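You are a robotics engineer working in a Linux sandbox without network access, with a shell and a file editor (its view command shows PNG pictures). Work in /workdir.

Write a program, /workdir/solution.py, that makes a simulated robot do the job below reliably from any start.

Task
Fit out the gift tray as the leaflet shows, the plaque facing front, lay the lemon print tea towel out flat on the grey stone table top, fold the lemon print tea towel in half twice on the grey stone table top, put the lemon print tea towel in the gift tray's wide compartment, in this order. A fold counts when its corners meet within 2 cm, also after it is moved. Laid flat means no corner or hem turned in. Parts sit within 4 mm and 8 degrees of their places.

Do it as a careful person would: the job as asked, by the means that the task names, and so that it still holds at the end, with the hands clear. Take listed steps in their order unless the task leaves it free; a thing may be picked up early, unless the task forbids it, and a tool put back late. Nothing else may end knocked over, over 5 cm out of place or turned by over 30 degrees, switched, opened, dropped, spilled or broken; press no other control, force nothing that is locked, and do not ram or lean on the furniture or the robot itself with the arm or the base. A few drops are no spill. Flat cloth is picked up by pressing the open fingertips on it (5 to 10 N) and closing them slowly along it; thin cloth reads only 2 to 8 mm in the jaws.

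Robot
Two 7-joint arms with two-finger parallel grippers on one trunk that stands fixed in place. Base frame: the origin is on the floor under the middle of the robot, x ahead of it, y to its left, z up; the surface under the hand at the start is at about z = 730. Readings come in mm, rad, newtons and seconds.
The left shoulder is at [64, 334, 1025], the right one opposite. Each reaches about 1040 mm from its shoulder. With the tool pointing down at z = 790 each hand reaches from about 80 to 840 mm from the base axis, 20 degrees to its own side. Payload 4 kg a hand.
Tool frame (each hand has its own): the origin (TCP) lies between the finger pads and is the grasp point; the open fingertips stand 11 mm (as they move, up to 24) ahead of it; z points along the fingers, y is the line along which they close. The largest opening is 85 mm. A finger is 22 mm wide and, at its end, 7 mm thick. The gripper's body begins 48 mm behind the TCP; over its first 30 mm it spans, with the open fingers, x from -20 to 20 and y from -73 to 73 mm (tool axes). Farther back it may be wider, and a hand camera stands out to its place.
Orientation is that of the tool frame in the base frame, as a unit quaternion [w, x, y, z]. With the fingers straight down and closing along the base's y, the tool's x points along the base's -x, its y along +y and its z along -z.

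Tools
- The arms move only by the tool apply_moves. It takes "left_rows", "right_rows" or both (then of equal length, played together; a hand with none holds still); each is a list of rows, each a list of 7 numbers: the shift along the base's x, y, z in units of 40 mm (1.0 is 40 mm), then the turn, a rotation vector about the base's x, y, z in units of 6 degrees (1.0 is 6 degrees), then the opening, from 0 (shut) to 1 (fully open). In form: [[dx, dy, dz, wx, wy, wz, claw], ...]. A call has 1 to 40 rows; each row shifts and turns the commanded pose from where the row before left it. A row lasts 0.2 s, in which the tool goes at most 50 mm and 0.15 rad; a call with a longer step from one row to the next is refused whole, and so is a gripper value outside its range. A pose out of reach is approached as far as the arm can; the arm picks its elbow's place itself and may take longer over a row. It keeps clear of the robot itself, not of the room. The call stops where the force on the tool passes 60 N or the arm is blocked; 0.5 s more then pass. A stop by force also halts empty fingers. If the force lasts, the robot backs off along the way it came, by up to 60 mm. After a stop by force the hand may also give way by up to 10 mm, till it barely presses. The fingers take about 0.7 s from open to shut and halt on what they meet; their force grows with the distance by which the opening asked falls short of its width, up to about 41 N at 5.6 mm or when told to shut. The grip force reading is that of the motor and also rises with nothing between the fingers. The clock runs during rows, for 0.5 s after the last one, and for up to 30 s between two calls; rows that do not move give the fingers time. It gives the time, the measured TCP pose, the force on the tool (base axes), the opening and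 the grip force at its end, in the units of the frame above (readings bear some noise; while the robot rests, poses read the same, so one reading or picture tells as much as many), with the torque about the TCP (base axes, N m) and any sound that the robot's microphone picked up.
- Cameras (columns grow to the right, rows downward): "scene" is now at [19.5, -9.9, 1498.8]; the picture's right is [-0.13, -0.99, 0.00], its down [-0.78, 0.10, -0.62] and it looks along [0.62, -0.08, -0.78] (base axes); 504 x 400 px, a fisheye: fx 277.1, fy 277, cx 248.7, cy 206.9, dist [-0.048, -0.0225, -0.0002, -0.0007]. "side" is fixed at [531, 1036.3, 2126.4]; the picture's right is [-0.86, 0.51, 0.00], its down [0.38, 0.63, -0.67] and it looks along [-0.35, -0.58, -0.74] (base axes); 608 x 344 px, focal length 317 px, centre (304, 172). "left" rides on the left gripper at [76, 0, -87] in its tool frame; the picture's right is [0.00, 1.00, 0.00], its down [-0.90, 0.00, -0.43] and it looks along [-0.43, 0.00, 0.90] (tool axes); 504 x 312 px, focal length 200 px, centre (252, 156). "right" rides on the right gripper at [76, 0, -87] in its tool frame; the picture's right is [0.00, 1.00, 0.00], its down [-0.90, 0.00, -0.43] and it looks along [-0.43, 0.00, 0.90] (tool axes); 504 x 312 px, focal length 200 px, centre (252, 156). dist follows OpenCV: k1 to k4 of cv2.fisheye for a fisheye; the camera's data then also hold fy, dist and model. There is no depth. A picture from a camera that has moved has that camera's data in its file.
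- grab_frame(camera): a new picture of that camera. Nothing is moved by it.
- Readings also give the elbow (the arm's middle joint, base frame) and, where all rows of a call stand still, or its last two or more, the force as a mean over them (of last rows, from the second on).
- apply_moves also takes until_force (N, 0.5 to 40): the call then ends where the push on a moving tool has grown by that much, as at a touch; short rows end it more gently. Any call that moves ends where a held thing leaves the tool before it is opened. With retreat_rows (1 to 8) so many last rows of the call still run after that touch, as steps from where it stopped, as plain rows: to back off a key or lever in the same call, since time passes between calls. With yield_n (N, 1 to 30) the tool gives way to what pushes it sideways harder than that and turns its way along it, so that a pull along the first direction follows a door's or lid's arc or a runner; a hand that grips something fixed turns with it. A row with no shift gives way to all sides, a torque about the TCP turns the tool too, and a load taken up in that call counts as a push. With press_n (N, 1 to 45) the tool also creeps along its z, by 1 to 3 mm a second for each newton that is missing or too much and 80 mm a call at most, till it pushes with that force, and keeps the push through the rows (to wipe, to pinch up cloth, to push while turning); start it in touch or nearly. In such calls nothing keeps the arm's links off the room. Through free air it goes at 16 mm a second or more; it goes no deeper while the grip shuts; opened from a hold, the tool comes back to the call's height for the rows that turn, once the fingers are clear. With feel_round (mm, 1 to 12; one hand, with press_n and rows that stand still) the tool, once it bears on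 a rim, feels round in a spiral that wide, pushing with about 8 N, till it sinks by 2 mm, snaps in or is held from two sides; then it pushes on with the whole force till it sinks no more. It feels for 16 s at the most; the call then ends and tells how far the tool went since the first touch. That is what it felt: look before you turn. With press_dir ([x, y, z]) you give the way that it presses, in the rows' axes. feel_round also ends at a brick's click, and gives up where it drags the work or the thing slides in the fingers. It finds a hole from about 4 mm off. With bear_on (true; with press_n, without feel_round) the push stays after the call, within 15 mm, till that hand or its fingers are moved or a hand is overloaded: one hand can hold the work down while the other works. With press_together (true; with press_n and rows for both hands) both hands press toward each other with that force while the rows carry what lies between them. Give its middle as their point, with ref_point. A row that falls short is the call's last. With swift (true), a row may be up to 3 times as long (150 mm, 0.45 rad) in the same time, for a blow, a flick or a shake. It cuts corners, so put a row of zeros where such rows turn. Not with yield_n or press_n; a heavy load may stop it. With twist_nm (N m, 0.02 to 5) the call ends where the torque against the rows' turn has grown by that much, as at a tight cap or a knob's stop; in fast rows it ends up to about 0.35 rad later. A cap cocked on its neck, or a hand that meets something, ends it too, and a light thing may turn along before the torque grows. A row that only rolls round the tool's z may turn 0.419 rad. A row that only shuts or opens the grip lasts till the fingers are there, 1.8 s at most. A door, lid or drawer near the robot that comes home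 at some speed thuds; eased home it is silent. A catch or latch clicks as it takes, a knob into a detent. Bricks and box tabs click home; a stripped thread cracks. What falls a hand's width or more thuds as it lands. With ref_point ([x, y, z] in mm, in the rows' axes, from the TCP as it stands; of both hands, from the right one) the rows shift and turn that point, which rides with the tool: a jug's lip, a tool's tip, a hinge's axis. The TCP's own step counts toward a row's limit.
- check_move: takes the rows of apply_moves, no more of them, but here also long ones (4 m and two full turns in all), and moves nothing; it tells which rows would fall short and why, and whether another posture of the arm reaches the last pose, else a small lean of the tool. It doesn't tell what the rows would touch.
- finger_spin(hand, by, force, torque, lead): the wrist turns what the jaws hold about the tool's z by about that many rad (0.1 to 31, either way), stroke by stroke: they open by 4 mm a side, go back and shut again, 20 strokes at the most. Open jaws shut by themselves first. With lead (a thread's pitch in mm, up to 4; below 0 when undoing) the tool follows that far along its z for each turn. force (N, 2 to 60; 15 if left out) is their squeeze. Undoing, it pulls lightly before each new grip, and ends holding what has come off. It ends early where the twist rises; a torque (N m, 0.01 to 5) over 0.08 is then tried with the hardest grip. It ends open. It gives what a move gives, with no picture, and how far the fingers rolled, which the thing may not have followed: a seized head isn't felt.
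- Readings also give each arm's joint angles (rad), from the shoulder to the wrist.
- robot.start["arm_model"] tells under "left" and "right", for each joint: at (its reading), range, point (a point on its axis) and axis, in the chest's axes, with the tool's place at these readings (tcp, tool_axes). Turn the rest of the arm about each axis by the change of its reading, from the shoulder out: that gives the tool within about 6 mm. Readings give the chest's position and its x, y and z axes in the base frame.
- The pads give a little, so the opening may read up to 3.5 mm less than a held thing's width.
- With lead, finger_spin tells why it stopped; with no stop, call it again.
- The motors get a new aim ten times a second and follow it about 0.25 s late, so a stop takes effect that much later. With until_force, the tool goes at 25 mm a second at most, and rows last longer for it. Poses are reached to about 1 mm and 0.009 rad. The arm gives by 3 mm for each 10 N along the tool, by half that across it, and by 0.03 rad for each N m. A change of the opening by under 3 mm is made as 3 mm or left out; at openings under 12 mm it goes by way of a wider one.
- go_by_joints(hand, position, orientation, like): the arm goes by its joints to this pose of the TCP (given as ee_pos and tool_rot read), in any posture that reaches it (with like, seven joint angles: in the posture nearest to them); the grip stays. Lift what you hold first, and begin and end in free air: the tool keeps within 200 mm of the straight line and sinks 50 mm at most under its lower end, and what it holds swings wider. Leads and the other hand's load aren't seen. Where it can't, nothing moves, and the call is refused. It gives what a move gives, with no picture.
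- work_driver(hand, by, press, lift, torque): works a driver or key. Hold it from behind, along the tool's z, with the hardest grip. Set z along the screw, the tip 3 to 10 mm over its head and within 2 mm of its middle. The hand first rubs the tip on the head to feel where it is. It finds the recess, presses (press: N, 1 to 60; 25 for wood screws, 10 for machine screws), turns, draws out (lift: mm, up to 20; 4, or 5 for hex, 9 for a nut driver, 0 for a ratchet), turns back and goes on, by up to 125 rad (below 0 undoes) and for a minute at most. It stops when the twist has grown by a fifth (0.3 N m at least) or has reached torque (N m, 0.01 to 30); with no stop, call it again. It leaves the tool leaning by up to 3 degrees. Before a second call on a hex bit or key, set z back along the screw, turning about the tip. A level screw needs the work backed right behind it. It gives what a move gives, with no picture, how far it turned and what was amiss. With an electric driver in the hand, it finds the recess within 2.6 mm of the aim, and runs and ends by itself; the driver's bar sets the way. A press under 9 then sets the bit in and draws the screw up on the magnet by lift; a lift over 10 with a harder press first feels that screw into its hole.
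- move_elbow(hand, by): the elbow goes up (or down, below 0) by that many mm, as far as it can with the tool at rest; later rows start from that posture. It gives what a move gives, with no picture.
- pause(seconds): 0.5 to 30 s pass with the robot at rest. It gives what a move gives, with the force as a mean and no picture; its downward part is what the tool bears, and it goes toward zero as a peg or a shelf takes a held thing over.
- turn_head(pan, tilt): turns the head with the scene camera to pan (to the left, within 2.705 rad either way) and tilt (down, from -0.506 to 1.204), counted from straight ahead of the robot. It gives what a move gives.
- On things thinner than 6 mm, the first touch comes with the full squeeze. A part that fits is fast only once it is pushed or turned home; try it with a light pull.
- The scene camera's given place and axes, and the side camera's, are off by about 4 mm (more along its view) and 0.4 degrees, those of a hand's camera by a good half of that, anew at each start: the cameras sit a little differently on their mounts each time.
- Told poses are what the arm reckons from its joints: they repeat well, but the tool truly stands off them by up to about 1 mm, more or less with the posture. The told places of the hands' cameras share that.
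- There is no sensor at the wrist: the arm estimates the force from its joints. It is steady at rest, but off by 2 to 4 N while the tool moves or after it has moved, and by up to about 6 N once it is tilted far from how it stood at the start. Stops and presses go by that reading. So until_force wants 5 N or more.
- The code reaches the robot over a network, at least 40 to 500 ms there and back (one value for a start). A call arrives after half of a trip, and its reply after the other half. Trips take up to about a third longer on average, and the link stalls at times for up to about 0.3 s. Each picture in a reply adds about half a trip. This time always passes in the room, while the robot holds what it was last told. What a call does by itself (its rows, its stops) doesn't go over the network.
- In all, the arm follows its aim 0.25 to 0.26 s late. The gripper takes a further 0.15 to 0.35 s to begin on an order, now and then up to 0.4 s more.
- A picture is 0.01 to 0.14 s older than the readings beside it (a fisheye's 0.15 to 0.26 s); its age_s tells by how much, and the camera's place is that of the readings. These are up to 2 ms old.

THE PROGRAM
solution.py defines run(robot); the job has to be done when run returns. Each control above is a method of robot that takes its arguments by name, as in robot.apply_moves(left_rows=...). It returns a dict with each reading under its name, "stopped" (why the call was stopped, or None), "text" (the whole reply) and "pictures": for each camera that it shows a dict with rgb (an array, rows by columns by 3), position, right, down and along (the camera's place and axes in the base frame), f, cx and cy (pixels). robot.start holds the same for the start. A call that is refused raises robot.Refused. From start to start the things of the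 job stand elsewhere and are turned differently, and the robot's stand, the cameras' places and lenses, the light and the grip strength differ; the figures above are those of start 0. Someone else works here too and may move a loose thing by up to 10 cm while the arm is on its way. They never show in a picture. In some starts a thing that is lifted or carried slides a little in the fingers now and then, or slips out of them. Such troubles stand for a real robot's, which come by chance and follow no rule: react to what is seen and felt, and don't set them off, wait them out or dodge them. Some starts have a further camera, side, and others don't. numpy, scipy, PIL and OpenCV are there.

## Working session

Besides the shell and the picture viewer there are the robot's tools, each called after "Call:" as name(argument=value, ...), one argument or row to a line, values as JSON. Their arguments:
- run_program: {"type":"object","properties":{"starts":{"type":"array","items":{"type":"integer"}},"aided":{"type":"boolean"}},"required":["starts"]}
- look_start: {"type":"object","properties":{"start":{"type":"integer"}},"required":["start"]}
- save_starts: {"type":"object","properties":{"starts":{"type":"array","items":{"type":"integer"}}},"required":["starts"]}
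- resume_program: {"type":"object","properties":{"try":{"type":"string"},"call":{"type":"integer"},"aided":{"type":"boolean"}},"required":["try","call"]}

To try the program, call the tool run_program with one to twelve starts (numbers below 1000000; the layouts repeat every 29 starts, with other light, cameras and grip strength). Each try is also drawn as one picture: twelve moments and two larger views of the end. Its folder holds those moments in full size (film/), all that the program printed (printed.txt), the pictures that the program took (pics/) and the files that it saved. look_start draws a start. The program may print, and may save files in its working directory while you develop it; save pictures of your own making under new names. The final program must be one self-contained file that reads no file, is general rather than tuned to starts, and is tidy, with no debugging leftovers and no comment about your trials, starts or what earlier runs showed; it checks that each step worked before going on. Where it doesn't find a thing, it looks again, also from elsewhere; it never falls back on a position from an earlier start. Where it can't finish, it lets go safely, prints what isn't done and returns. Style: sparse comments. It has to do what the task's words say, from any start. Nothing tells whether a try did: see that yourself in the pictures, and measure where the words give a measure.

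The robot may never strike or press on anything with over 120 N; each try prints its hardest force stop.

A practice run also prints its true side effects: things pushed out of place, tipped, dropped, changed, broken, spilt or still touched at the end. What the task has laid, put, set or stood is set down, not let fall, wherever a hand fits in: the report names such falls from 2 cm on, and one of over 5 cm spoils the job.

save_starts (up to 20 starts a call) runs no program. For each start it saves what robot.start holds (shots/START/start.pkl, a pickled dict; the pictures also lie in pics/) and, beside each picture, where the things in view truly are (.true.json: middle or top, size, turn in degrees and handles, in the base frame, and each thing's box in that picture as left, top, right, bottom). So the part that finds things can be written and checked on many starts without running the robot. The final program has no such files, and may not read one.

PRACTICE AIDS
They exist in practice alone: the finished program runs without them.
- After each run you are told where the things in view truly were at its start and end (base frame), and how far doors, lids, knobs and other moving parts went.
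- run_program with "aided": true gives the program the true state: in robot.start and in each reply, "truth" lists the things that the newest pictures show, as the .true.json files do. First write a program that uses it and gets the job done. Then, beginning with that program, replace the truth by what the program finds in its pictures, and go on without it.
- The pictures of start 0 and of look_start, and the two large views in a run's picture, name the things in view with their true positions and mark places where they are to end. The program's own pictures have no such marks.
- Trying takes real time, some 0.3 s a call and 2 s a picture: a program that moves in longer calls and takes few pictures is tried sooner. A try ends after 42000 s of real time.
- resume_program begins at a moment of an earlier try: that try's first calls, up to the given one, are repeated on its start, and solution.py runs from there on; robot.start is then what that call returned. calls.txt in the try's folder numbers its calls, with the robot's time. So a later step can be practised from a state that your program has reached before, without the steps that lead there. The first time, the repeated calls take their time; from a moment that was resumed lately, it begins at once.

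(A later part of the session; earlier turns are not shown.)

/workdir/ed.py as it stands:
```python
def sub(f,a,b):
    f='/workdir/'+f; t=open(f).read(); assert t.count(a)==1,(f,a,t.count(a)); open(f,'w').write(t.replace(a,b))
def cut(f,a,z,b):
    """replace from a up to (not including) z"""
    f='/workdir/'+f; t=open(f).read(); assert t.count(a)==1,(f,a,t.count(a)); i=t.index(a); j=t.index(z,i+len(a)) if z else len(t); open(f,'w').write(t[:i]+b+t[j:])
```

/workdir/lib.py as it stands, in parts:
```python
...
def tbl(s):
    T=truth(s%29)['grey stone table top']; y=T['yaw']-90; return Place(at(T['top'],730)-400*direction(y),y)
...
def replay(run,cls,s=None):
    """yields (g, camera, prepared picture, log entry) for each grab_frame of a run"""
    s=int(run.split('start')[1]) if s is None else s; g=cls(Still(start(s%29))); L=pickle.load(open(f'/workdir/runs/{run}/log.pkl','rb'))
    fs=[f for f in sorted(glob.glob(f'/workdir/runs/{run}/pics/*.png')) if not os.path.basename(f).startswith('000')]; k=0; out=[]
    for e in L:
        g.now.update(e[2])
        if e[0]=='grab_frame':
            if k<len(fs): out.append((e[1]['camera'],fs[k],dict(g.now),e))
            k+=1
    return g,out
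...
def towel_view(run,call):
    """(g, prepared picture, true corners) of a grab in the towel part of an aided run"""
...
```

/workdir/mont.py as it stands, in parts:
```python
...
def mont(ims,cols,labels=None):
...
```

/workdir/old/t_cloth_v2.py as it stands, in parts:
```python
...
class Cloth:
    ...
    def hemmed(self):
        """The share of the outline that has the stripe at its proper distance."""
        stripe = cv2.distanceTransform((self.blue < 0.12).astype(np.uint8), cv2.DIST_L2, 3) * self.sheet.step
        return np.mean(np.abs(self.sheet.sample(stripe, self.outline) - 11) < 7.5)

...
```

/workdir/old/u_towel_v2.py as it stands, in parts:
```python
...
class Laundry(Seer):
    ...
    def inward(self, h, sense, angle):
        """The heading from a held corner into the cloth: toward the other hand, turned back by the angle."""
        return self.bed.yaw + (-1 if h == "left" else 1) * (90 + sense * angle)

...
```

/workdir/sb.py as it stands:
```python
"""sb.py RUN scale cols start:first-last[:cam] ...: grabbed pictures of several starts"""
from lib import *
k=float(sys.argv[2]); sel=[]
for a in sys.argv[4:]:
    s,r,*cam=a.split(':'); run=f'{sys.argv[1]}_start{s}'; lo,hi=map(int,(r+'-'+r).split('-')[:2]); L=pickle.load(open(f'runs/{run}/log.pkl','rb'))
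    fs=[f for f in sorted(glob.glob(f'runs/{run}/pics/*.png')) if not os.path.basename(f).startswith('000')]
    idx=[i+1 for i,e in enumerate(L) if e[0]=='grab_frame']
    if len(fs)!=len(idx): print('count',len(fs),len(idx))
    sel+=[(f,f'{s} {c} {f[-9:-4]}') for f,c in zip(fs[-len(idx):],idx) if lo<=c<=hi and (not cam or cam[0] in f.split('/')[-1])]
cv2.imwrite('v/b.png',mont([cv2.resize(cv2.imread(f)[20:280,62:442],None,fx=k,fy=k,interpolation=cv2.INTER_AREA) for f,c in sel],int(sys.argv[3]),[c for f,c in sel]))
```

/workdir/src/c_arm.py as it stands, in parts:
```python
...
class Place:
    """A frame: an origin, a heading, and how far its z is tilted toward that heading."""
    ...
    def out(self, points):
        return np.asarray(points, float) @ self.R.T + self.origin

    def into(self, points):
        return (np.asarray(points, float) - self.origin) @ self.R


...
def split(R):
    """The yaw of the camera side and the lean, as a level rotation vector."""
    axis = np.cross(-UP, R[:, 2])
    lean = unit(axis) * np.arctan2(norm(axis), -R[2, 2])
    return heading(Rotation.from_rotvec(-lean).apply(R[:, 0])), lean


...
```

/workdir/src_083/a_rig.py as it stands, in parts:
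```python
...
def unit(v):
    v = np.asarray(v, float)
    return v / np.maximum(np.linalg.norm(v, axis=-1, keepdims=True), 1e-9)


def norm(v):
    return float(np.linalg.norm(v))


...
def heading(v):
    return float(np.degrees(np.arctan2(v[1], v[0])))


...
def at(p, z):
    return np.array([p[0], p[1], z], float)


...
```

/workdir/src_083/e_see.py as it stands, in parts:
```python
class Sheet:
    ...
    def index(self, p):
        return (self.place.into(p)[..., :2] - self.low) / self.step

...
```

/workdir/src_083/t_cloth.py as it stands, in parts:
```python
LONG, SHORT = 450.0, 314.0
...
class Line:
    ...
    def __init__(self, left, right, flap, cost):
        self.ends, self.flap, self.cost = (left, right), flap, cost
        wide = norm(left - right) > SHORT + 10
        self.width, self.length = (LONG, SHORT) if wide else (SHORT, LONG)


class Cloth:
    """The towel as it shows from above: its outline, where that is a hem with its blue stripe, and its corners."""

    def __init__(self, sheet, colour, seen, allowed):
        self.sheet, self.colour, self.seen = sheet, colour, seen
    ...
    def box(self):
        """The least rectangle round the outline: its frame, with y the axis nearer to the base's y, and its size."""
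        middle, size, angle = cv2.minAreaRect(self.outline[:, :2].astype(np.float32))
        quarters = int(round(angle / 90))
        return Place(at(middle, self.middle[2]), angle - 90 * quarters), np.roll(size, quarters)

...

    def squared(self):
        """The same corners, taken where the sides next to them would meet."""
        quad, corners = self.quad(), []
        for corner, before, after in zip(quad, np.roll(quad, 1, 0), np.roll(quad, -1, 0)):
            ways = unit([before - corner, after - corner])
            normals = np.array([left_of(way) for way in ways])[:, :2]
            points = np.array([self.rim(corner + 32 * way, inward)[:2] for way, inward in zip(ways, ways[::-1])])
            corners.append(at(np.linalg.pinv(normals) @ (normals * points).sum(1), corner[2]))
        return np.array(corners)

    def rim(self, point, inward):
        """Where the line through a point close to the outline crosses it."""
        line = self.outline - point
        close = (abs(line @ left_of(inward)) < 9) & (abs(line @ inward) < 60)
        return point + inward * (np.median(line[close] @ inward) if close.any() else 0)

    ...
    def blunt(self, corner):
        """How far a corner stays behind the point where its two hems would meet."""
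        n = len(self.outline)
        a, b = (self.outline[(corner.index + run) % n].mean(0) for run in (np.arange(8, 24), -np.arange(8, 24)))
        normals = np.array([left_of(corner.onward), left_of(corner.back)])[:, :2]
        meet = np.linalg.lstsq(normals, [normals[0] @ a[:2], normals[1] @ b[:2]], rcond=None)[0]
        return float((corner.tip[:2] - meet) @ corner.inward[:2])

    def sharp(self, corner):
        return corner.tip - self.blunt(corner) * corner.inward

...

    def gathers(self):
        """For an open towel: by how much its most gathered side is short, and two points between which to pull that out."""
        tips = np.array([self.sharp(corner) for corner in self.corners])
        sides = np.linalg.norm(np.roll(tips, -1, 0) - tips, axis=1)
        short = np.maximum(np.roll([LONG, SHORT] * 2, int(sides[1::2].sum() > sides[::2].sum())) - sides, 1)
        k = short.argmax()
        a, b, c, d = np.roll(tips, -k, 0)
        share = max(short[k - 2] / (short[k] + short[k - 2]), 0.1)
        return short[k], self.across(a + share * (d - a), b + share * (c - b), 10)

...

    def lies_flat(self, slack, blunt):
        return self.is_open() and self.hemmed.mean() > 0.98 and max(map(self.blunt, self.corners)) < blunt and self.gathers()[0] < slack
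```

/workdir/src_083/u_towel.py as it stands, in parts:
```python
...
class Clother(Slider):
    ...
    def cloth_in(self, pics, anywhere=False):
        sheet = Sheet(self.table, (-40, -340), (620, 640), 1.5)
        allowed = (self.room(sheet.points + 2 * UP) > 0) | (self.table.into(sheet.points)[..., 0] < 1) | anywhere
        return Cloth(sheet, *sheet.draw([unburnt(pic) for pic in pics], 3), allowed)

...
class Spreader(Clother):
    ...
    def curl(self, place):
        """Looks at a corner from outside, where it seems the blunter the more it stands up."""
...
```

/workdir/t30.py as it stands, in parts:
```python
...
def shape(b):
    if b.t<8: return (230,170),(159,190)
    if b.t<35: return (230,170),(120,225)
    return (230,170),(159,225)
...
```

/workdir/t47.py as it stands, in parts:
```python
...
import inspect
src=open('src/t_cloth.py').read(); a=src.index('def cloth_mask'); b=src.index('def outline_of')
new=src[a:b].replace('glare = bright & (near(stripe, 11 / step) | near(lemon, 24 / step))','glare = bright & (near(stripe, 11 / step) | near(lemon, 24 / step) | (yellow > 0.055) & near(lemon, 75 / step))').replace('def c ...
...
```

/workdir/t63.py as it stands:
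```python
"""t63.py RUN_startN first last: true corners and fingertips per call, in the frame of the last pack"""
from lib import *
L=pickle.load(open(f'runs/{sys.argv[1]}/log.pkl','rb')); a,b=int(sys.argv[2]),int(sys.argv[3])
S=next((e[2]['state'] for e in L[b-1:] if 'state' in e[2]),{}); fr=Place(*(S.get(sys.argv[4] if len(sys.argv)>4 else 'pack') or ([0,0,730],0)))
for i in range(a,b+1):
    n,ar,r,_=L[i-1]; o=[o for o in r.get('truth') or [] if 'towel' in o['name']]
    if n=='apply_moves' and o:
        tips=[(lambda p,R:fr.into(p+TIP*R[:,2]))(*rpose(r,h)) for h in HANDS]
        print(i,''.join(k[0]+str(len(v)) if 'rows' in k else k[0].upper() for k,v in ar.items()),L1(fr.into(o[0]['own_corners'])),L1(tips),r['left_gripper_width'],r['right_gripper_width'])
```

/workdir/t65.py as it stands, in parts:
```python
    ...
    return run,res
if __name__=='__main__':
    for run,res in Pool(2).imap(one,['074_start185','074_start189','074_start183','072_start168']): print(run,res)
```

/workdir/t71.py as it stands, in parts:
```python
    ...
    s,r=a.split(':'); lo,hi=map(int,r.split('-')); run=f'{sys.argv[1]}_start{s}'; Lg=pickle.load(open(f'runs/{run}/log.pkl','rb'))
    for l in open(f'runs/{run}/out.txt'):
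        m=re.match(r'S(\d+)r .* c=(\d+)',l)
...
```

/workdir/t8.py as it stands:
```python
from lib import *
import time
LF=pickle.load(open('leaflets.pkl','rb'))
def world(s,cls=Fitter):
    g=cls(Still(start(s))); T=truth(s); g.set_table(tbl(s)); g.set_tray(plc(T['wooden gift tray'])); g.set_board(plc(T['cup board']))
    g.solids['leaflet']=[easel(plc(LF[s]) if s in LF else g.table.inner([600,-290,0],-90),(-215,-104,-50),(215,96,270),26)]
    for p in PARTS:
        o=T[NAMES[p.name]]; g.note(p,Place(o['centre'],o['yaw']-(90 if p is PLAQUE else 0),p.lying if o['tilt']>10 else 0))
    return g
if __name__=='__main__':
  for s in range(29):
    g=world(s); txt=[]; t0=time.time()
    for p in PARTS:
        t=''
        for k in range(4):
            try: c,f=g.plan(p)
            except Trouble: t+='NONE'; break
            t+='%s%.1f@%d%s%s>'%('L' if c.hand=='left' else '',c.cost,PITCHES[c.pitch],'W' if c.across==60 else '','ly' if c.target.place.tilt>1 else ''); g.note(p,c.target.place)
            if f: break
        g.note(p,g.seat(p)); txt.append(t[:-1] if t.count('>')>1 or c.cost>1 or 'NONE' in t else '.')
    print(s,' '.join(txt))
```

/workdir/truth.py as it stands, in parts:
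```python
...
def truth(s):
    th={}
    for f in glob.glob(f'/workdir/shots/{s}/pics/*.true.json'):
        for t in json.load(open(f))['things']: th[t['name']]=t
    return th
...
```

View /workdir/v/b.png

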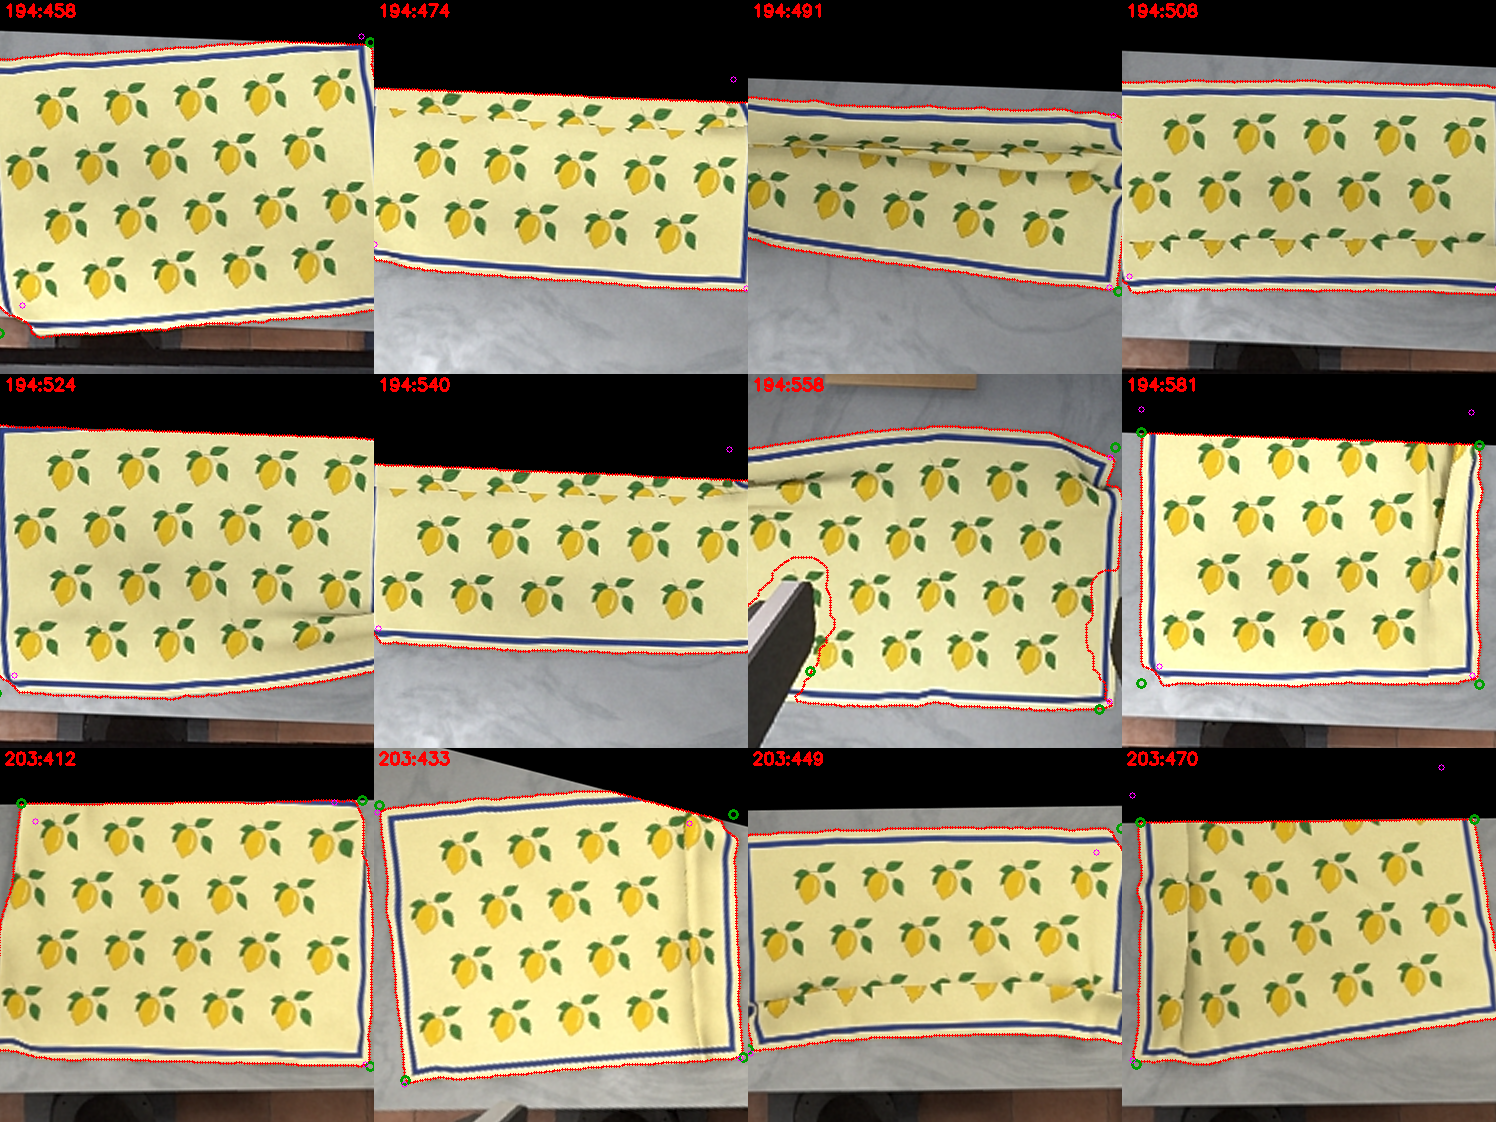

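```bash
cd /workdir && python3 t63.py 082_start203 418 470 | cut -c1-150 | awk '{k=$0; sub(/^[0-9]+ [a-z_]+ /,"",k); split(k,a,"]]"); if(a[1]!=p) print; p=a[1]}' | head -40; echo; python3 t63.py 082_start194 380 445 | cut -c1-150 | awk '{k=$0; sub(/^[0-9]+ [a-z_]+ /,"",k); split(k,a,"]]"); if(a[1]!=p) print; p=a[1]}' | head -40
```

```text
418 r1U [[-231,-118,1],[-117,311,1],[126,190,1],[72,-152,0]] [[-203,-66,27],[71,-124,1]] 50.4 50.4
419 l1U [[-232,-119,1],[-117,311,1],[126,190,1],[71,-152,1]] [[-203,-66,0],[71,-124,1]] 50.4 50.4
420 r15l15PP [[-228,-100,1],[-133,298,1],[117,190,1],[76,-130,0]] [[-204,-70,3],[72,-123,4]] 2.9 2.4
421 l14r14 [[-224,-81,387],[-219,-77,44],[86,-98,45],[72,-112,381]] [[-205,-65,422],[67,-122,421]] 2.9 2.4
422 l40r40 [[-130,246,295],[-105,352,-14],[183,266,1],[175,208,293]] [[-110,258,331],[161,200,330]] 2.9 2.4
423 l22r22 [[-210,-133,1],[-148,242,1],[164,198,1],[67,-141,1]] [[-187,-99,4],[85,-155,6]] 2.9 2.4
424 l2r2 [[-208,-146,1],[-150,238,1],[161,198,1],[68,-149,1]] [[-187,-99,6],[85,-155,6]] 49.6 50.4
425 l4r4 [[-208,-146,1],[-150,238,1],[161,198,1],[68,-149,1]] [[-187,-98,93],[83,-157,92]] 49.6 50.4
426 l3r3 [[-208,-146,1],[-150,238,1],[161,198,1],[68,-149,1]] [[-162,9,106],[58,-265,105]] 49.6 50.4
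427 l15 [[-208,-146,1],[-150,238,1],[161,198,1],[68,-149,1]] [[140,354,295],[58,-264,105]] 85.1 50.4
428 r12 [[-208,-146,1],[-150,238,1],[161,198,1],[68,-149,1]] [[140,353,295],[-56,47,309]] 85.1 85.1
429 r1 [[-208,-146,1],[-150,238,1],[161,198,1],[68,-149,1]] [[140,353,295],[-55,22,289]] 85.1 85.1
430 r3 [[-208,-146,1],[-150,238,1],[161,198,1],[68,-149,1]] [[140,353,295],[-54,45,314]] 85.1 85.1
432 r7 [[-208,-146,1],[-150,238,1],[161,198,1],[68,-149,1]] [[140,353,295],[-192,-86,314]] 85.1 85.1
434 r19 [[-208,-146,1],[-150,238,1],[161,198,1],[68,-149,1]] [[140,353,295],[-155,-137,28]] 85.1 50.4
435 l16 [[-208,-146,1],[-150,238,1],[161,198,1],[68,-149,1]] [[-101,216,23],[-155,-137,28]] 50.4 50.4
436 r1U [[-206,-147,1],[-150,238,1],[161,198,1],[68,-149,1]] [[-100,216,23],[-154,-137,0]] 50.4 50.4
437 l1U [[-206,-147,1],[-150,238,1],[161,198,1],[68,-149,1]] [[-99,216,0],[-154,-137,0]] 50.4 50.4
438 r15l15PP [[-191,-147,1],[-136,230,1],[138,208,1],[58,-156,4]] [[-99,215,3],[-153,-136,3]] 3.2 2.9
439 l11r11 [[-162,-152,247],[-97,229,247],[-77,240,51],[-148,-122,61]] [[-100,215,289],[-157,-137,289]] 3.2 2.9
440 l3r3U [[-173,-180,247],[-102,257,247],[-116,260,49],[-172,-133,59]] [[-96,244,289],[-161,-165,287]] 3.2 2.9
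441 l40r40 [[-26,-189,88],[69,245,89],[234,218,1],[128,-183,1]] [[66,231,131],[-22,-173,130]] 3.2 2.9
442 l12r12 [[-201,-152,1],[-112,280,1],[127,238,1],[9,-162,1]] [[-73,261,6],[-160,-144,5]] 3.2 2.9
443 l2r2 [[-213,-141,1],[-128,281,1],[118,245,1],[8,-159,1]] [[-73,261,5],[-159,-144,5]] 49.9 49.9
444 l4r4 [[-213,-141,1],[-128,281,1],[118,245,1],[8,-159,1]] [[-73,261,95],[-161,-144,94]] 49.9 49.9
445 l18 [[-213,-141,1],[-128,281,1],[118,245,1],[8,-159,1]] [[139,352,298],[-161,-144,94]] 85.1 49.9
446 r15 [[-213,-141,1],[-128,281,1],[118,245,1],[8,-159,1]] [[139,352,298],[-55,46,310]] 85.1 84.8
448 r7 [[-213,-141,1],[-128,281,1],[118,245,1],[8,-159,1]] [[139,352,298],[-129,225,310]] 85.1 84.8
450 r10 [[-213,-141,1],[-128,281,1],[118,245,1],[8,-159,1]] [[139,352,298],[67,85,106]] 85.1 49.9
452 l10 [[-213,-141,1],[-128,281,1],[118,245,1],[8,-159,1]] [[-92,343,109],[67,85,106]] 49.9 49.9
453 r5l5 [[-213,-141,1],[-128,281,1],[118,245,1],[8,-159,1]] [[-117,235,26],[92,193,24]] 49.9 49.9
454 r1U [[-213,-141,1],[-128,281,1],[118,245,1],[8,-159,1]] [[-117,235,26],[92,193,0]] 49.9 49.9
455 l1U [[-213,-141,1],[-130,280,1],[118,245,1],[8,-159,1]] [[-117,236,0],[92,193,1]] 49.9 49.9
456 r15l15PP [[-198,-134,1],[-130,257,1],[118,223,1],[27,-139,1]] [[-114,234,3],[95,193,3]] 2.9 2.9
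457 l14r14 [[-116,270,23],[-136,237,402],[121,207,391],[146,214,70]] [[-115,235,423],[91,193,421]] 2.9 2.9
458 l4r4U [[-138,259,20],[-168,246,402],[144,217,419],[151,197,63]] [[-148,242,423],[123,186,419]] 2.9 2.9
459 l40r40 [[-215,-220,1],[-231,-225,372],[78,-255,366],[78,-258,31]] [[-212,-222,395],[57,-281,391]] 2.9 2.9
460 l27r27 [[-174,-146,1],[-131,254,1],[179,205,1],[121,-149,1]] [[-115,232,5],[155,172,4]] 2.9 2.9
461 l2r2 [[-165,-140,1],[-124,277,1],[178,217,1],[130,-137,1]] [[-115,232,5],[156,172,4]] 49.6 49.6
462 l4r4 [[-165,-140,1],[-119,286,1],[178,216,2],[130,-137,1]] [[-115,232,95],[155,173,91]] 49.6 49.6

380 l4r4 [[-224,-96,1],[-141,262,1],[151,237,1],[81,-165,1]] [[-193,-41,93],[80,-116,95]] 50.4 49.6
381 l3r3 [[-224,-96,1],[-141,262,1],[151,237,1],[81,-165,1]] [[-168,67,106],[57,-222,107]] 50.8 49.6
382 l15 [[-224,-96,1],[-141,262,1],[151,237,1],[81,-165,1]] [[158,394,295],[57,-222,107]] 85.3 49.6
383 r12 [[-224,-96,1],[-141,262,1],[151,237,1],[81,-165,1]] [[158,394,295],[-51,96,311]] 85.3 85.3
385 r7 [[-224,-96,1],[-141,262,1],[151,237,1],[81,-165,1]] [[158,395,295],[-96,274,311]] 85.3 85.3
387 r15 [[-224,-96,1],[-141,262,1],[151,237,1],[81,-165,1]] [[158,394,295],[-106,-122,25]] 85.3 0.0
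388 l11 [[-224,-96,1],[-141,262,1],[151,237,1],[81,-165,1]] [[-41,261,23],[-106,-122,25]] 0.0 0.0
389 l1 [[-224,-96,1],[-141,262,1],[151,237,1],[81,-165,1]] [[-21,276,44],[-106,-122,25]] 0.0 0.0
390 l5 [[-224,-96,1],[-141,262,1],[151,237,1],[81,-165,1]] [[-38,258,28],[-106,-122,25]] 0.0 0.0
391 r1U [[-224,-96,1],[-141,262,1],[151,237,1],[81,-165,1]] [[-38,258,28],[-106,-123,3]] 0.0 0.0
392 l1U [[-224,-96,1],[-141,262,1],[151,237,1],[81,-165,1]] [[-38,258,3],[-106,-123,3]] 0.0 0.0
393 l8r8PP [[-226,-130,1],[-135,291,1],[156,259,1],[81,-175,1]] [[-31,291,2],[-111,-158,2]] 0.0 0.0
394 l3r3 [[-228,-130,1],[-135,290,1],[156,259,1],[80,-174,1]] [[-32,296,71],[-113,-160,71]] 0.0 0.0
395 l11 [[-228,-130,1],[-135,290,1],[156,259,1],[80,-174,1]] [[160,397,298],[-113,-160,70]] 85.3 0.0
396 r12 [[-228,-130,1],[-135,290,1],[156,259,1],[80,-174,1]] [[160,397,298],[-50,96,312]] 85.3 85.3
398 r7 [[-228,-130,1],[-135,290,1],[156,259,1],[80,-174,1]] [[160,397,298],[-110,277,311]] 85.3 85.3
400 r22 [[-228,-130,1],[-135,290,1],[156,259,1],[80,-174,1]] [[160,397,298],[-121,-447,325]] 85.3 85.3
401 l9 [[-228,-130,1],[-135,290,1],[156,259,1],[80,-174,1]] [[226,371,56],[-121,-446,325]] 85.3 85.3
403 l17 [[-228,-130,1],[-135,290,1],[156,259,1],[80,-174,1]] [[123,611,325],[-121,-446,325]] 85.3 85.3
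404 r25 [[-228,-130,1],[-135,290,1],[156,259,1],[80,-174,1]] [[123,611,325],[-264,240,58]] 85.3 85.3
406 l3 [[-228,-130,1],[-135,290,1],[156,259,1],[80,-174,1]] [[123,611,325],[-264,240,58]] 85.3 85.3
407 r12 [[-228,-130,1],[-135,290,1],[156,259,1],[80,-174,1]] [[123,611,325],[-116,265,26]] 85.3 40.0
408 r1U [[-228,-130,1],[-137,291,1],[156,259,1],[80,-174,1]] [[123,611,325],[-117,265,1]] 85.3 40.0
409 r5 [[-228,-130,1],[-136,291,1],[156,259,1],[80,-174,1]] [[123,611,325],[-135,289,5]] 85.3 40.0
410 r1U [[-228,-130,1],[-136,291,1],[156,259,1],[80,-174,1]] [[123,611,325],[-135,290,1]] 85.3 40.0
411 r12PP [[-231,-121,1],[-133,292,1],[148,273,1],[75,-164,1]] [[123,611,325],[-134,290,3]] 85.3 2.8
412 r2 [[-231,-121,1],[-129,287,1],[148,273,1],[76,-164,1]] [[123,611,325],[-134,290,3]] 85.3 39.6
413 r4 [[-231,-121,1],[-134,294,1],[148,273,1],[76,-164,1]] [[123,611,325],[-135,288,88]] 85.3 39.6
414 l3 [[-231,-121,1],[-134,294,1],[148,273,1],[76,-164,1]] [[123,611,325],[-135,288,88]] 85.3 39.6
415 r11 [[-231,-121,1],[-134,294,1],[148,273,1],[76,-164,1]] [[123,611,325],[-264,241,54]] 85.3 85.3
417 l3 [[-231,-121,1],[-134,294,1],[148,273,1],[76,-164,1]] [[123,611,325],[-264,241,54]] 85.3 85.3
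418 r13 [[-231,-121,1],[-134,294,1],[148,273,1],[76,-164,1]] [[123,611,325],[-125,273,22]] 85.3 40.5
419 r1 [[-231,-121,1],[-134,294,1],[148,273,1],[76,-164,1]] [[123,612,325],[-120,249,43]] 85.3 40.5
420 r5 [[-231,-121,1],[-134,294,1],[148,273,1],[76,-164,1]] [[123,611,325],[-123,275,29]] 85.3 40.5
421 r1U [[-231,-121,1],[-141,300,0],[148,273,1],[76,-164,1]] [[123,611,325],[-123,274,2]] 85.3 40.5
422 r5 [[-231,-121,1],[-142,301,1],[148,273,1],[76,-164,1]] [[123,611,325],[-144,297,5]] 85.3 40.5
423 r1U [[-231,-121,1],[-142,301,1],[148,273,1],[76,-164,1]] [[123,611,325],[-143,298,1]] 85.3 40.5
424 r12PP [[-237,-110,1],[-138,301,1],[141,288,1],[72,-151,1]] [[123,611,325],[-141,298,2]] 85.3 2.8
425 r2 [[-237,-110,1],[-134,299,1],[141,288,1],[72,-151,1]] [[123,611,325],[-141,298,2]] 85.3 40.5
426 r4 [[-237,-110,1],[-135,300,1],[141,288,1],[72,-151,1]] [[123,611,325],[-144,297,88]] 85.3 40.7
```

```bash
cd /workdir && cat > t75.py <<'E'
import glob,re
for f in sorted(glob.glob('runs/0[7-8]*_start*/out.txt')):
    T=open(f).read().split('\n'); top=None; seq={}
    def flush():
        for k,v in seq.items():
            if len(v)>1 or int(v[0].split('(')[1].split(',')[0])>9: print(f.split('/')[1][:3],f.split('start')[1][:3],top,' '.join(v))
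        seq.clear()
    for l in T:
        m=re.match(r'S(\d+)r a=([\d.]+) n=4 \[.*?\] (\[.*?\])',l)
        if l.startswith('S'): flush()
        if m: top=m[3].replace(' ','')
        m=re.match(r'\s+curl(\d) ([-\d.]+) true \[(-?\d+),(-?\d+),(-?\d+)\]',l)
        if m: seq.setdefault(m[1],[]).append('%s(%s,%s)'%(m[2],m[3],m[5]))
    flush()
E
python3 t75.py; for f in x2[5-9].py x3[2-5].py; do echo "$f: $(grep -c . $f) $(grep -m2 -E 'fit\(|fit_out' $f | tr '\n' ' ' | cut -c1-200)"; done
```

```text
081 181 [3,7,3,6] 17.2(20,22) 10.9(12,1)
082 194 [2,2,4,6] 14.7(30,1) 27.9(39,1) 30.1(45,1) 29.8(44,1)
x25.py: 17 
x32.py: 22 
x33.py: 22 
x34.py: 40 
x35.py: 10 
```

```bash
cd /workdir && cat exp_towel.py | head -70; python3 - <<'E'
from t8 import *
for s in range(29):
    T=truth(s); o=[v for k,v in T.items() if 'towel' in k][0]; t=tbl(s)
    key=[k for k in o if 'corner' in k][0]; C=t.into(np.array(o[key])); m=t.into(at(o.get('centre',o.get('top')),730))
    print(s,np.round(m[:2]).astype(int),[(np.round(c).astype(int).tolist(),int(norm((c-m)[:2]))) for c in C if c[2]<4 and norm((c-m)[:2])>125])
E
```

```text
def tw(g): return thing(g,'towel')
def cor(g): return np.array(tw(g)['own_corners'])
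T0=time.time()
def say(g,m):
    P('%s c=%d t=%.0f r=%.0f'%(m,len(LOG),g.now['time'],time.time()-T0),(g.table.into(cor(g))).round().astype(int).tolist(),tw(g)['lies_open'],g.width('left'),g.width('right'))
def show_cloth(c,extra=()):
    im=np.clip(c.colour*150,0,255).astype(np.uint8)[...,::-1].copy(); im[~c.seen]//=3
    ix=lambda p:tuple(int(v) for v in np.round(c.sheet.index(p)[::-1]))
    for p,h in zip(c.outline,c.hemmed):
        if not h: cv2.circle(im,ix(p),1,(255,0,255),-1)
    for n in c.tips: cv2.circle(im,ix(n.tip),7,(0,0,255) if n.true else (255,255,255),2)
    for p in extra: cv2.drawMarker(im,ix(np.array(p)),(0,0,0),cv2.MARKER_TILTED_CROSS,9,1)
    return im
def calls():
    return len(LOG)
class Dev(TrayDev,Packer):
    n=0; im=None
    def frame(s,c):
        r=super().frame(c); f=lambda p:(p.origin.tolist(),p.yaw)
        if getattr(s,'towel',0): LOG[-1][2]['state']=dict(table=f(s.table),tray=f(s.tray),board=f(s.board),leaflet=f(s.leaflet),pack=s.pack and f(s.pack),mount=s.mount.tolist(),grey={k:v.tolist() for k,v in s.grey.items()})
        return r
    def save(s):
        k=int(np.clip(s.last.sheet.index(s.last.middle)[1]-204,0,s.im.shape[1]-407)); cv2.imwrite('cloth_%02d.png'%s.n,s.im[:400,k:k+407][::-1,::-1])
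    def cloth_seen(s,*a,**k):
        c=super().cloth_seen(*a,**k); s.n+=1; s.last=c; s.im=show_cloth(c,cor(s)); s.save()
        q=c.corners; say(s,'S%d%s a=%.2f n=%d'%(s.n,a[0][0],c.area/LONG/SHORT,len(q))+(' %s %s hem=%.2f'%([round(norm(a.tip-b.tip)) for a,b in zip(q,q[1:]+q[:1])],[round(c.blunt(k)) for k in q],c.hemmed.mean()) if len(q)==4 else ''))
        return c
    def pinch(s,poses,*a,**k):
        for h,pose in poses.items() if s.im is not None else ():
            tip=pose[0]+TIP*pose[1][:,2]; ix=lambda p:tuple(int(v) for v in np.round(s.last.sheet.index(p)[::-1]))
            o=(a[0] if a else PINCH)/2+3
            for e in (o,-o): cv2.line(s.im,ix(tip+e*pose[1][:,1]-11*unit(at(pose[1][:,0],0))),ix(tip+e*pose[1][:,1]+11*unit(at(pose[1][:,0],0))),(255,0,0) if h=='left' else (0,0,0),3)
            s.save()
        w=super().pinch(poses,*a,**k); P('   pinch',*['%s %s/%.0f'%(h,s.width(h),s.now[h+'_grasp_force']) for h in poses]); return w
    def slide(s,name,a,b,*k):
        n=len(LOG); tr=lambda:plc(thing(s,'wooden gift' if name=='tray' else 'cup board')); e0=err(a,tr()); r=super().slide(name,a,b,*k)
        P('   slid',name,'seen',e0,round(norm(a.origin-b.origin)),round(wrap(b.yaw-a.yaw)),'F',max(round(norm(e[2].get(h+'_contact_force',0))) for e in LOG[n:] for h in HANDS),'MISS'*(r is a)); return r
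    def carry(s,ways,*a,**k):
        r=super().carry(ways,*a,**k)
        if k: P('   stretched',[s.width(h) for h in ways],'%.0f'%norm(s.tip('left')-s.tip('right')),'taut' if r else '')
        return r
    def lay_anew(s,line,lift):
        P('   lay flap %.0f cost %.1f span %.0f yaw %.0f swing %.0f'%(line.flap,line.cost,norm(np.subtract(*line.ends)),wrap(lift.place.yaw-s.table.yaw),lift.swing)); super().lay_anew(line,lift)
    def smooth(s,a,b): P('   smooth %.0f %.0f'%(a,norm(b[0]-b[1]))); return super().smooth(a,b)
    def loosen(s,c): P('   loosen'); super().loosen(c)
    def put_down(s):
        import sys
        if sys.exc_info()[1]: P('   PD',str(sys.exc_info()[1])[:130])
        super().put_down()
def gaps(g):
    c=cor(g); return sorted(round(norm(c[i]-c[j])) for i in range(4) for j in range(i))
class Again:
    def __init__(s,robot):
        s.r=robot; s.start=dict(robot.start); s.start.update(robot.pause(seconds=0.5)); now=dict(s.start); s.start.update(STATE['start']); s.now=now
        s.start['pictures']={'scene':{'position':np.array([20,0,1499.])}}; s.start['truth']=robot.start.get('truth')
    def __getattr__(s,k): return getattr(s.r,k)
def resumed(robot,cls=Dev):
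    r=Again(robot); g=cls(r); g.now.update(r.now); S=STATE
    g.set_table(Place(*S['table'])); g.set_tray(Place(*S['tray'])); g.set_board(Place(*S['board'])); g.leaflet=Place(*S['leaflet'])
    g.solids["leaflet"]=[easel(g.leaflet,(-215,-104,-50),(215,96,270),26)]; g.mount=np.array(S['mount'],float); g.grey={k:np.array(v) for k,v in S['grey'].items()}
    g.towel=1; g.pack=S.get('pack') and Place(*S['pack'])
    for p in PARTS: g.note(p,g.seat(p))
    return g
0 [207 -40] [([125, -196, 1], 177), ([338, -84, 1], 137)]
1 [248  -8] [([138, -145, 1], 176), ([378, -126, 2], 175)]
2 [141   3] []
3 [164 -57] [([297, -119, 1], 147)]
4 [184  43] []
5 [206  56] [([100, -76, 1], 168)]
6 [171 -38] []
7 [146 -31] [([122, 93, 1], 126)]
8 [182  -8] [([89, -153, 1], 171)]
9 [159   7] [([71, -128, 1], 161), ([313, -96, 2], 185)]
10 [193  82] []
11 [153 -50] []
12 [143   9] [([42, -130, 1], 172)]
13 [228  -7] [([378, -49, 1], 155)]
14 [166  23] []
15 [120  -6] [([-17, -99, -18], 165)]
16 [159  33] []
17 [164 -12] []
18 [165  47] []
19 [145   6] [([16, -106, 1], 171)]
20 [149   5] []
21 [173 -24] [([75, -165, 1], 172)]
22 [178 -32] [([135, 85, 1], 125)]
23 [257 -15] [([158, -165, 1], 179), ([399, 13, 1], 144)]
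24 [126  25] [([248, -76, 1], 158)]
25 [129  47] [([279, -49, 1], 178)]
26 [200 -56] []
27 [205 -40] [([165, 82, 1], 129)]
28 [170  76] []
```

```bash
cd /workdir && python3 sb.py 082 1.0 4 194:402-441 && cat x35.py && cat exp_head.py
```

```text
class Z(Y):
    def view_bed(s,*a):
        if time.time()-T0>PARAMS[0]: raise Late
        return super().view_bed(*a)
@guarded
def run(robot):
    g=resumed(robot,Z); g.towel=1
    g.uncurl(g.view_bed()); g.first_fold(g.view_bed()); c=g.folded(HALVED,30)
    a,b,c,d=c.squared(); flap=Flap([b,a],[c,d]); g.stand_by(flap,'right')
    g.edge_pinch("left", b - BITE * flap.out, -flap.along, flap.yaw + 90, DEEP_CUFF); g.trace(flap, "right", DEEP_CUFF + 18, flap.length - EAR, 0); g.has_all(flap,'right'); g.snap('after')
import time,pickle
LOG=[]; TRUTH={}
_call=Rig.call
OUT=open('out.txt','w')
def P(*a): print(*a,file=OUT,flush=True)
def call(self,name,**a):
    t=time.time(); r=_call(self,name,**a)
    for o in r.get('truth') or []: TRUTH[o['name']]=o
    LOG.append((name,a,{k:v for k,v in r.items() if k!='pictures'},time.time()-t))
    if name=='grab_frame': pickle.dump(LOG,open('log.pkl','wb'))
    odd=[l[:130] for l in r['text'].split('\n') if 'short' in l or ('stopped' in l and 'as was asked' not in l)]
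    if odd and name!='check_move': P('  !',len(LOG),odd)
    return r
Rig.call=call
def thing(g,n):
    for o in g.robot.start.get('truth') or []: TRUTH.setdefault(o['name'],o)
    for t in TRUTH.values():
        if n in t['name']: return t
NAMES={'divider':'tray divider','plaque':'gift plaque','candle':'citrus candle','green cup':'green gift cup','yellow cup':'yellow gift cup','blue cup':'blue gift cup'}
def err(a,b): return np.r_[b.into(a.origin)[:2],wrap(a.yaw-b.yaw)].round(1).tolist() if a is not None else None
def plc(o): return Place(at(o['centre'],730),o['yaw'])
def true_place(g,part):
    o=thing(g,NAMES[part.name]); return Place(o['centre'],o['yaw']-(90 if part is PLAQUE else 0),o['tilt'] if o['tilt']>10 else 0)
def L(v,n=1): return np.round(v,n).tolist()
T0=time.time()
def guarded(f):
    def run(robot):
        try: f(robot)
        except Exception:
            import traceback; P(traceback.format_exc()[-200:])
        pickle.dump(LOG,open('log.pkl','wb'))
    return run
```

View /workdir/v/b.png

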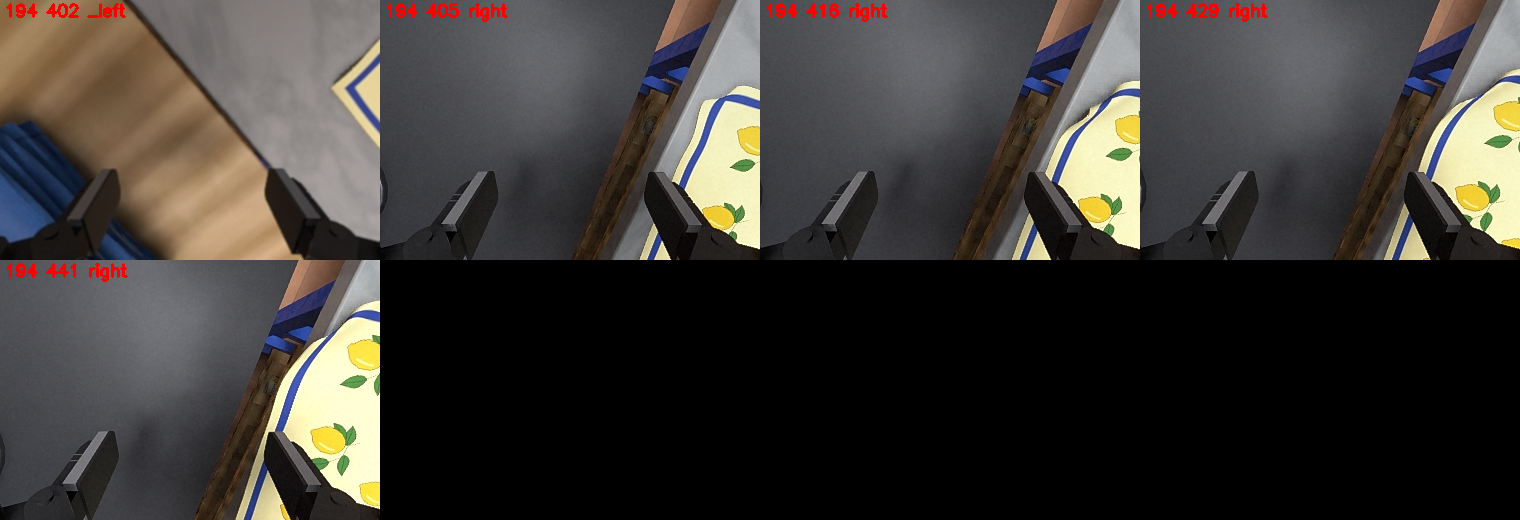

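```bash
cd /workdir && python3 - <<'E'
from ed import *
sub('src/t_cloth.py','''        self.width, self.length = (LONG, SHORT) if wide else (SHORT, LONG)
''','''        self.width, self.length = (LONG, SHORT) if wide else (SHORT, LONG)
        self.pairs = [self.ends] if flap else [self.ends, self.ends[::-1]]

    def flip(self):
        """Makes it a line by which the towel is laid on its other face."""
        self.pairs, self.flap = [self.ends[::-1]], 0
''')
sub('src/t_cloth.py',"    def squared(self):","    def squared(self, reach=32):")
sub('src/t_cloth.py',"self.rim(corner + 32 * way, inward)","self.rim(corner + reach * way, inward)")
cut('src/t_cloth.py',"    def sharp(self, corner):","    def gathers(self):",'''    def mitres(self):
        """For an open towel: frames at the points where its hems meet, with x inward."""
        sharp = [corner.tip - self.blunt(corner) * corner.inward for corner in self.corners]
        tips = np.array([next((p for p in sharp if norm(p - tip) < 45), tip) for tip in self.squared(65)])
        return [Place(tip, heading(unit(a - tip) + unit(b - tip))) for tip, a, b in zip(tips, np.roll(tips, 1, 0), np.roll(tips, -1, 0))]

    def is_open(self):
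        return len(self.corners) > 1 and self.hemmed.mean() > 0.87 and self.area > max(0.6 * LONG * SHORT, 0.8 * self.box()[1].prod())

''')
sub('src/t_cloth.py',"        tips = np.array([self.sharp(corner) for corner in self.corners])\n        sides","        tips = np.array([place.origin for place in self.mitres()])\n        sides")
cut('src/t_cloth.py',"    def lies_flat(self, slack, blunt):",None,'''    def shows_all(self, blunt):
        """Whether all hems and corners lie open."""
        return len(self.corners) == 4 and self.hemmed.mean() > 0.98 and max(map(self.blunt, self.corners)) < blunt

    def is_smooth(self, slack):
        return self.is_open() and self.gathers()[0] < slack
''')
E
grep -n "def towel_view" -A14 lib.py
cat > t76.py <<'E'
from lib import *
import re
def views(run,cond):
    L=pickle.load(open(f'runs/{run}/log.pkl','rb')); last=0
    for l in open(f'runs/{run}/out.txt'):
        m=re.match(r'S(\d+)(.) a=([\d.]+) n=(\d).* c=(\d+)',l)
        if m:
            c=int(m[5]); fr=[i+1 for i in range(max(last,c-12),c) if L[i][0]=='grab_frame' and L[i][1]['camera']=='right' and 'state' in L[i][2]]; last=c
            if m[2]=='r' and cond(float(m[3]),int(m[4])):
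                V=[towel_view(run,k) for k in fr]; V=[v for v in V if v[1]['position'][2]>1000]; g,_,C=V[-1]; yield c,g,g.cloth_in([v[1] for v in V]),C
if __name__=='__main__':
  ims=[];labs=[]
  for run in sys.argv[1:]:
    for c,g,cl,C in views(run,lambda a,n:a>.66 and n<4):
        M=np.array([p.origin for p in cl.mitres()])
        print(run[-3:],c,'a%.2f n%d hem%.2f fill%.2f'%(cl.area/LONG/SHORT,len(cl.corners),cl.hemmed.mean(),cl.area/cl.box()[1].prod()),'OPEN %.0f'%cl.gathers()[0] if cl.is_open() else '',np.linalg.norm((M[:,None]-C)[...,:2],axis=2).min(1).round().astype(int))
        if cl.hemmed.mean()>.8:
            im=np.clip(cl.colour*150,0,255).astype(np.uint8)[...,::-1].copy(); ix=lambda p:tuple(int(v) for v in np.round(cl.sheet.index(p)[::-1]))
            for p in M: cv2.circle(im,ix(p),4,(0,0,255),2)
            for p in cl.gathers()[1]: cv2.circle(im,ix(p),4,(255,0,0),-1)
            k=int(np.clip(cl.sheet.index(cl.middle)[1]-190,0,im.shape[1]-380)); ims.append(cv2.resize(im[10:330,k:k+380][::-1,::-1],None,fx=.66,fy=.66,interpolation=cv2.INTER_AREA)); labs.append('%s %d %s'%(run[-3:],c,'O'*cl.is_open()))
  cv2.imwrite('v/b.png',mont(ims,6,labs))
E
time python3 t76.py 082_start{193,194,196,200,201,202,203,204}
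```

```text
47:def towel_view(run,call):
48-    """(g, prepared picture, true corners) of a grab in the towel part of an aided run"""
49-    s=int(run.split('start')[1].split('_')[0]); Lg=pickle.load(open(f'/workdir/runs/{run}/log.pkl','rb'))
50-    fs=[f for f in sorted(glob.glob(f'/workdir/runs/{run}/pics/*.png')) if not os.path.basename(f).startswith('000')]
51-    idx=[i+1 for i,e in enumerate(Lg) if e[0]=='grab_frame']; fs=fs[-len(idx):]; g=Packer(Still(start(s%29)))
52-    for e in Lg[:call]: g.now.update(e[2])
53-    e=Lg[call-1]; S=next(x[2]['state'] for x in Lg[call-1:] if 'state' in x[2]); g.set_table(Place(*S['table'])); g.set_tray(Place(*S['tray'])); g.set_board(Place(*S['board'])); g.leaflet=Place(*S['leaflet'])
54-    g.solids["leaflet"]=[easel(g.leaflet,(-215,-104,-50),(215,96,270),26)]; g.mount=np.array(S['mount'],float); g.grey={k:np.array(v) for k,v in S['grey'].items()}; g.pack=S.get('pack') and Place(*S['pack'])
55-    t=[o for o in e[2].get('truth') or [] if 'towel' in o['name']]
56-    return g,g.prepared(e[1]['camera'],loadpic(fs[idx.index(call)])),np.array(t[0]['own_corners']) if t else None
193 235 a0.78 n2 hem0.63 fill0.84  [ 0  4 92 35]
194 246 a0.85 n2 hem0.75 fill0.95  [49 70  3  0]
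194 458 a1.05 n3 hem0.91 fill0.92 OPEN 1 [ 9  7  5 45]Traceback (most recent call last):
  File "/workdir/t76.py", line 21, in <module>
    k=int(np.clip(cl.sheet.index(cl.middle)[1]-190,0,im.shape[1]-380)); ims.append(cv2.resize(im[10:330,k:k+380][::-1,::-1],None,fx=.66,fy=.66,interpolation=cv2.INTER_AREA)); labs.append('%s %d %s'%(run[-3:],c,'O'*cl.is_open()))
                                                                                                                                                                                                                  ~~~^~~~~~~~~~~~~
TypeError: can't multiply sequence by non-int of type 'numpy.bool'

real	0m2.754s
user	0m2.654s
sys	0m0.226s
```

```bash
cd /workdir && sed -i "s/'O'\*cl.is_open()/'O'*int(cl.is_open())/" t76.py && python3 t76.py 082_start{193,194,196,200,201,202,203,204} $(ls runs | grep -E '^07[0-4]_start') 2>&1 | tail -60
```

```text
196 267 a0.85 n2 hem0.66 fill0.94  [ 2 45 40  1]
201 290 a0.69 n2 hem0.54 fill0.85  [10 78  3  4]
201 307 a0.90 n2 hem0.70 fill0.98  [ 6 45 43  1]
202 304 a0.74 n2 hem0.62 fill0.86  [40 84 12  1]
202 324 a0.85 n1 hem0.60 fill0.92  [35  4 36  3]
202 341 a0.69 n2 hem0.61 fill0.80  [25  2 52 25]
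202 355 a0.75 n1 hem0.56 fill0.86  [ 7 45 51 72]
202 430 a0.69 n2 hem0.66 fill0.87  [38 52  2  2]
202 467 a0.91 n2 hem0.79 fill0.95  [52 39  5  3]
203 412 a0.94 n2 hem0.78 fill0.93  [ 4 34 47  4]
203 433 a0.89 n3 hem0.94 fill0.96 OPEN 61 [ 3 67  2  2]
203 449 a0.77 n3 hem0.98 fill0.92 OPEN 65 [ 1 44  4  5]
203 470 a0.90 n3 hem1.00 fill0.92 OPEN 71 [ 4 32  5  3]
204 289 a0.67 n2 hem0.70 fill0.84  [ 4  2 28 58]
145 270 a0.88 n2 hem0.65 fill0.97  [ 3 22  4  1]
145 286 a0.77 n3 hem0.76 fill0.95  [ 2  7  6 17]
145 304 a0.69 n2 hem0.72 fill0.90  [12 12  4 45]
145 337 a0.82 n3 hem0.99 fill0.90 OPEN 75 [ 4 31  2  2]
145 353 a0.81 n3 hem0.80 fill0.93  [ 3  6  3 19]
145 577 a0.64 n1 hem0.54 fill0.72  [  4 170  79   6]
145 598 a0.68 n1 hem0.51 fill0.77  [ 30 127  43   2]
146 231 a0.67 n1 hem0.68 fill0.82  [91  4 25 97]
147 230 a0.87 n3 hem0.97 fill0.88 OPEN 75 [ 7 18  5  3]
147 609 a0.71 n2 hem0.86 fill0.81  [ 5  2 76 28]
149 225 a0.88 n2 hem0.86 fill0.89  [33  7  8 45]
149 533 a0.92 n2 hem0.83 fill0.92  [ 7  1 51 29]
149 553 a0.86 n2 hem0.96 fill0.93 OPEN 63 [25  4 29 12]
149 651 a0.88 n3 hem1.00 fill0.95 OPEN 62 [ 8  4 35  7]
150 346 a0.77 n2 hem0.64 fill0.91  [ 4 62 87 16]
150 410 a0.99 n4 hem1.00 fill0.97 OPEN 27 [ 2  2  4 19]
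150 423 a0.86 n2 hem0.72 fill0.86  [ 4 26 51 23]
150 664 a0.93 n2 hem0.84 fill0.95  [ 6  1 31 13]
151 270 a0.81 n3 hem0.95 fill0.94 OPEN 101 [ 1  1  1 75]
151 470 a0.73 n1 hem0.80 fill0.84  [20 46 17  3]
151 490 a0.58 n2 hem0.56 fill0.56  [148  95   2   4]
151 516 a0.86 n3 hem1.00 fill0.97 OPEN 65 [29  3  5  2]
151 550 a1.00 n3 hem0.98 fill0.98 OPEN 10 [24  4  4  1]
151 569 a0.43 n2 hem0.45 fill0.50  [61 65  3  1]
151 726 a0.89 n3 hem0.94 fill0.96 OPEN 47 [ 1 19  2 14]
152 249 a0.78 n2 hem0.64 fill0.85  [  7 104  28   4]
153 258 a0.83 n2 hem0.68 fill0.92  [ 6 45 50  1]
153 292 a0.79 n3 hem0.98 fill0.97 OPEN 71 [5 7 5 2]
155 287 a0.88 n3 hem0.94 fill0.85 OPEN 80 [37  3  3  5]
156 437 a0.78 n2 hem0.70 fill0.90  [ 2 36 39 19]
181 559 a0.79 n2 hem0.70 fill0.88  [ 74  12   4 106]
181 579 a0.78 n2 hem0.92 fill0.94 OPEN 111 [ 1 10  1 35]
181 612 a1.01 n3 hem0.99 fill0.98 OPEN 7 [ 5  4  4 29]
182 557 a0.76 n2 hem0.81 fill0.81  [52 22  0  1]
183 266 a0.71 n1 hem0.56 fill0.80  [21 43  7 41]
183 286 a0.73 n1 hem0.64 fill0.90  [20 56  1 49]
183 544 a0.94 n3 hem0.86 fill0.94  [13 15  7 49]
183 567 a0.88 n3 hem0.98 fill0.94 OPEN 71 [26 10 14  9]
186 255 a0.78 n2 hem0.82 fill0.84  [ 2  5 10 93]
186 468 a0.85 n2 hem0.69 fill0.96  [ 3 39 27 16]
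187 253 a0.67 n1 hem0.68 fill0.76  [54 72  4 38]
188 264 a0.91 n2 hem0.72 fill0.91  [ 2 34 11  1]
191 252 a0.85 n3 hem0.76 fill0.95  [ 2 34 30  2]
191 267 a0.80 n2 hem0.71 fill0.93  [20  5  4 21]
192 346 a0.76 n3 hem0.98 fill0.97 OPEN 124 [11 39  3  6]
192 516 a0.89 n2 hem0.78 fill0.96  [ 4  3 88 35]
```

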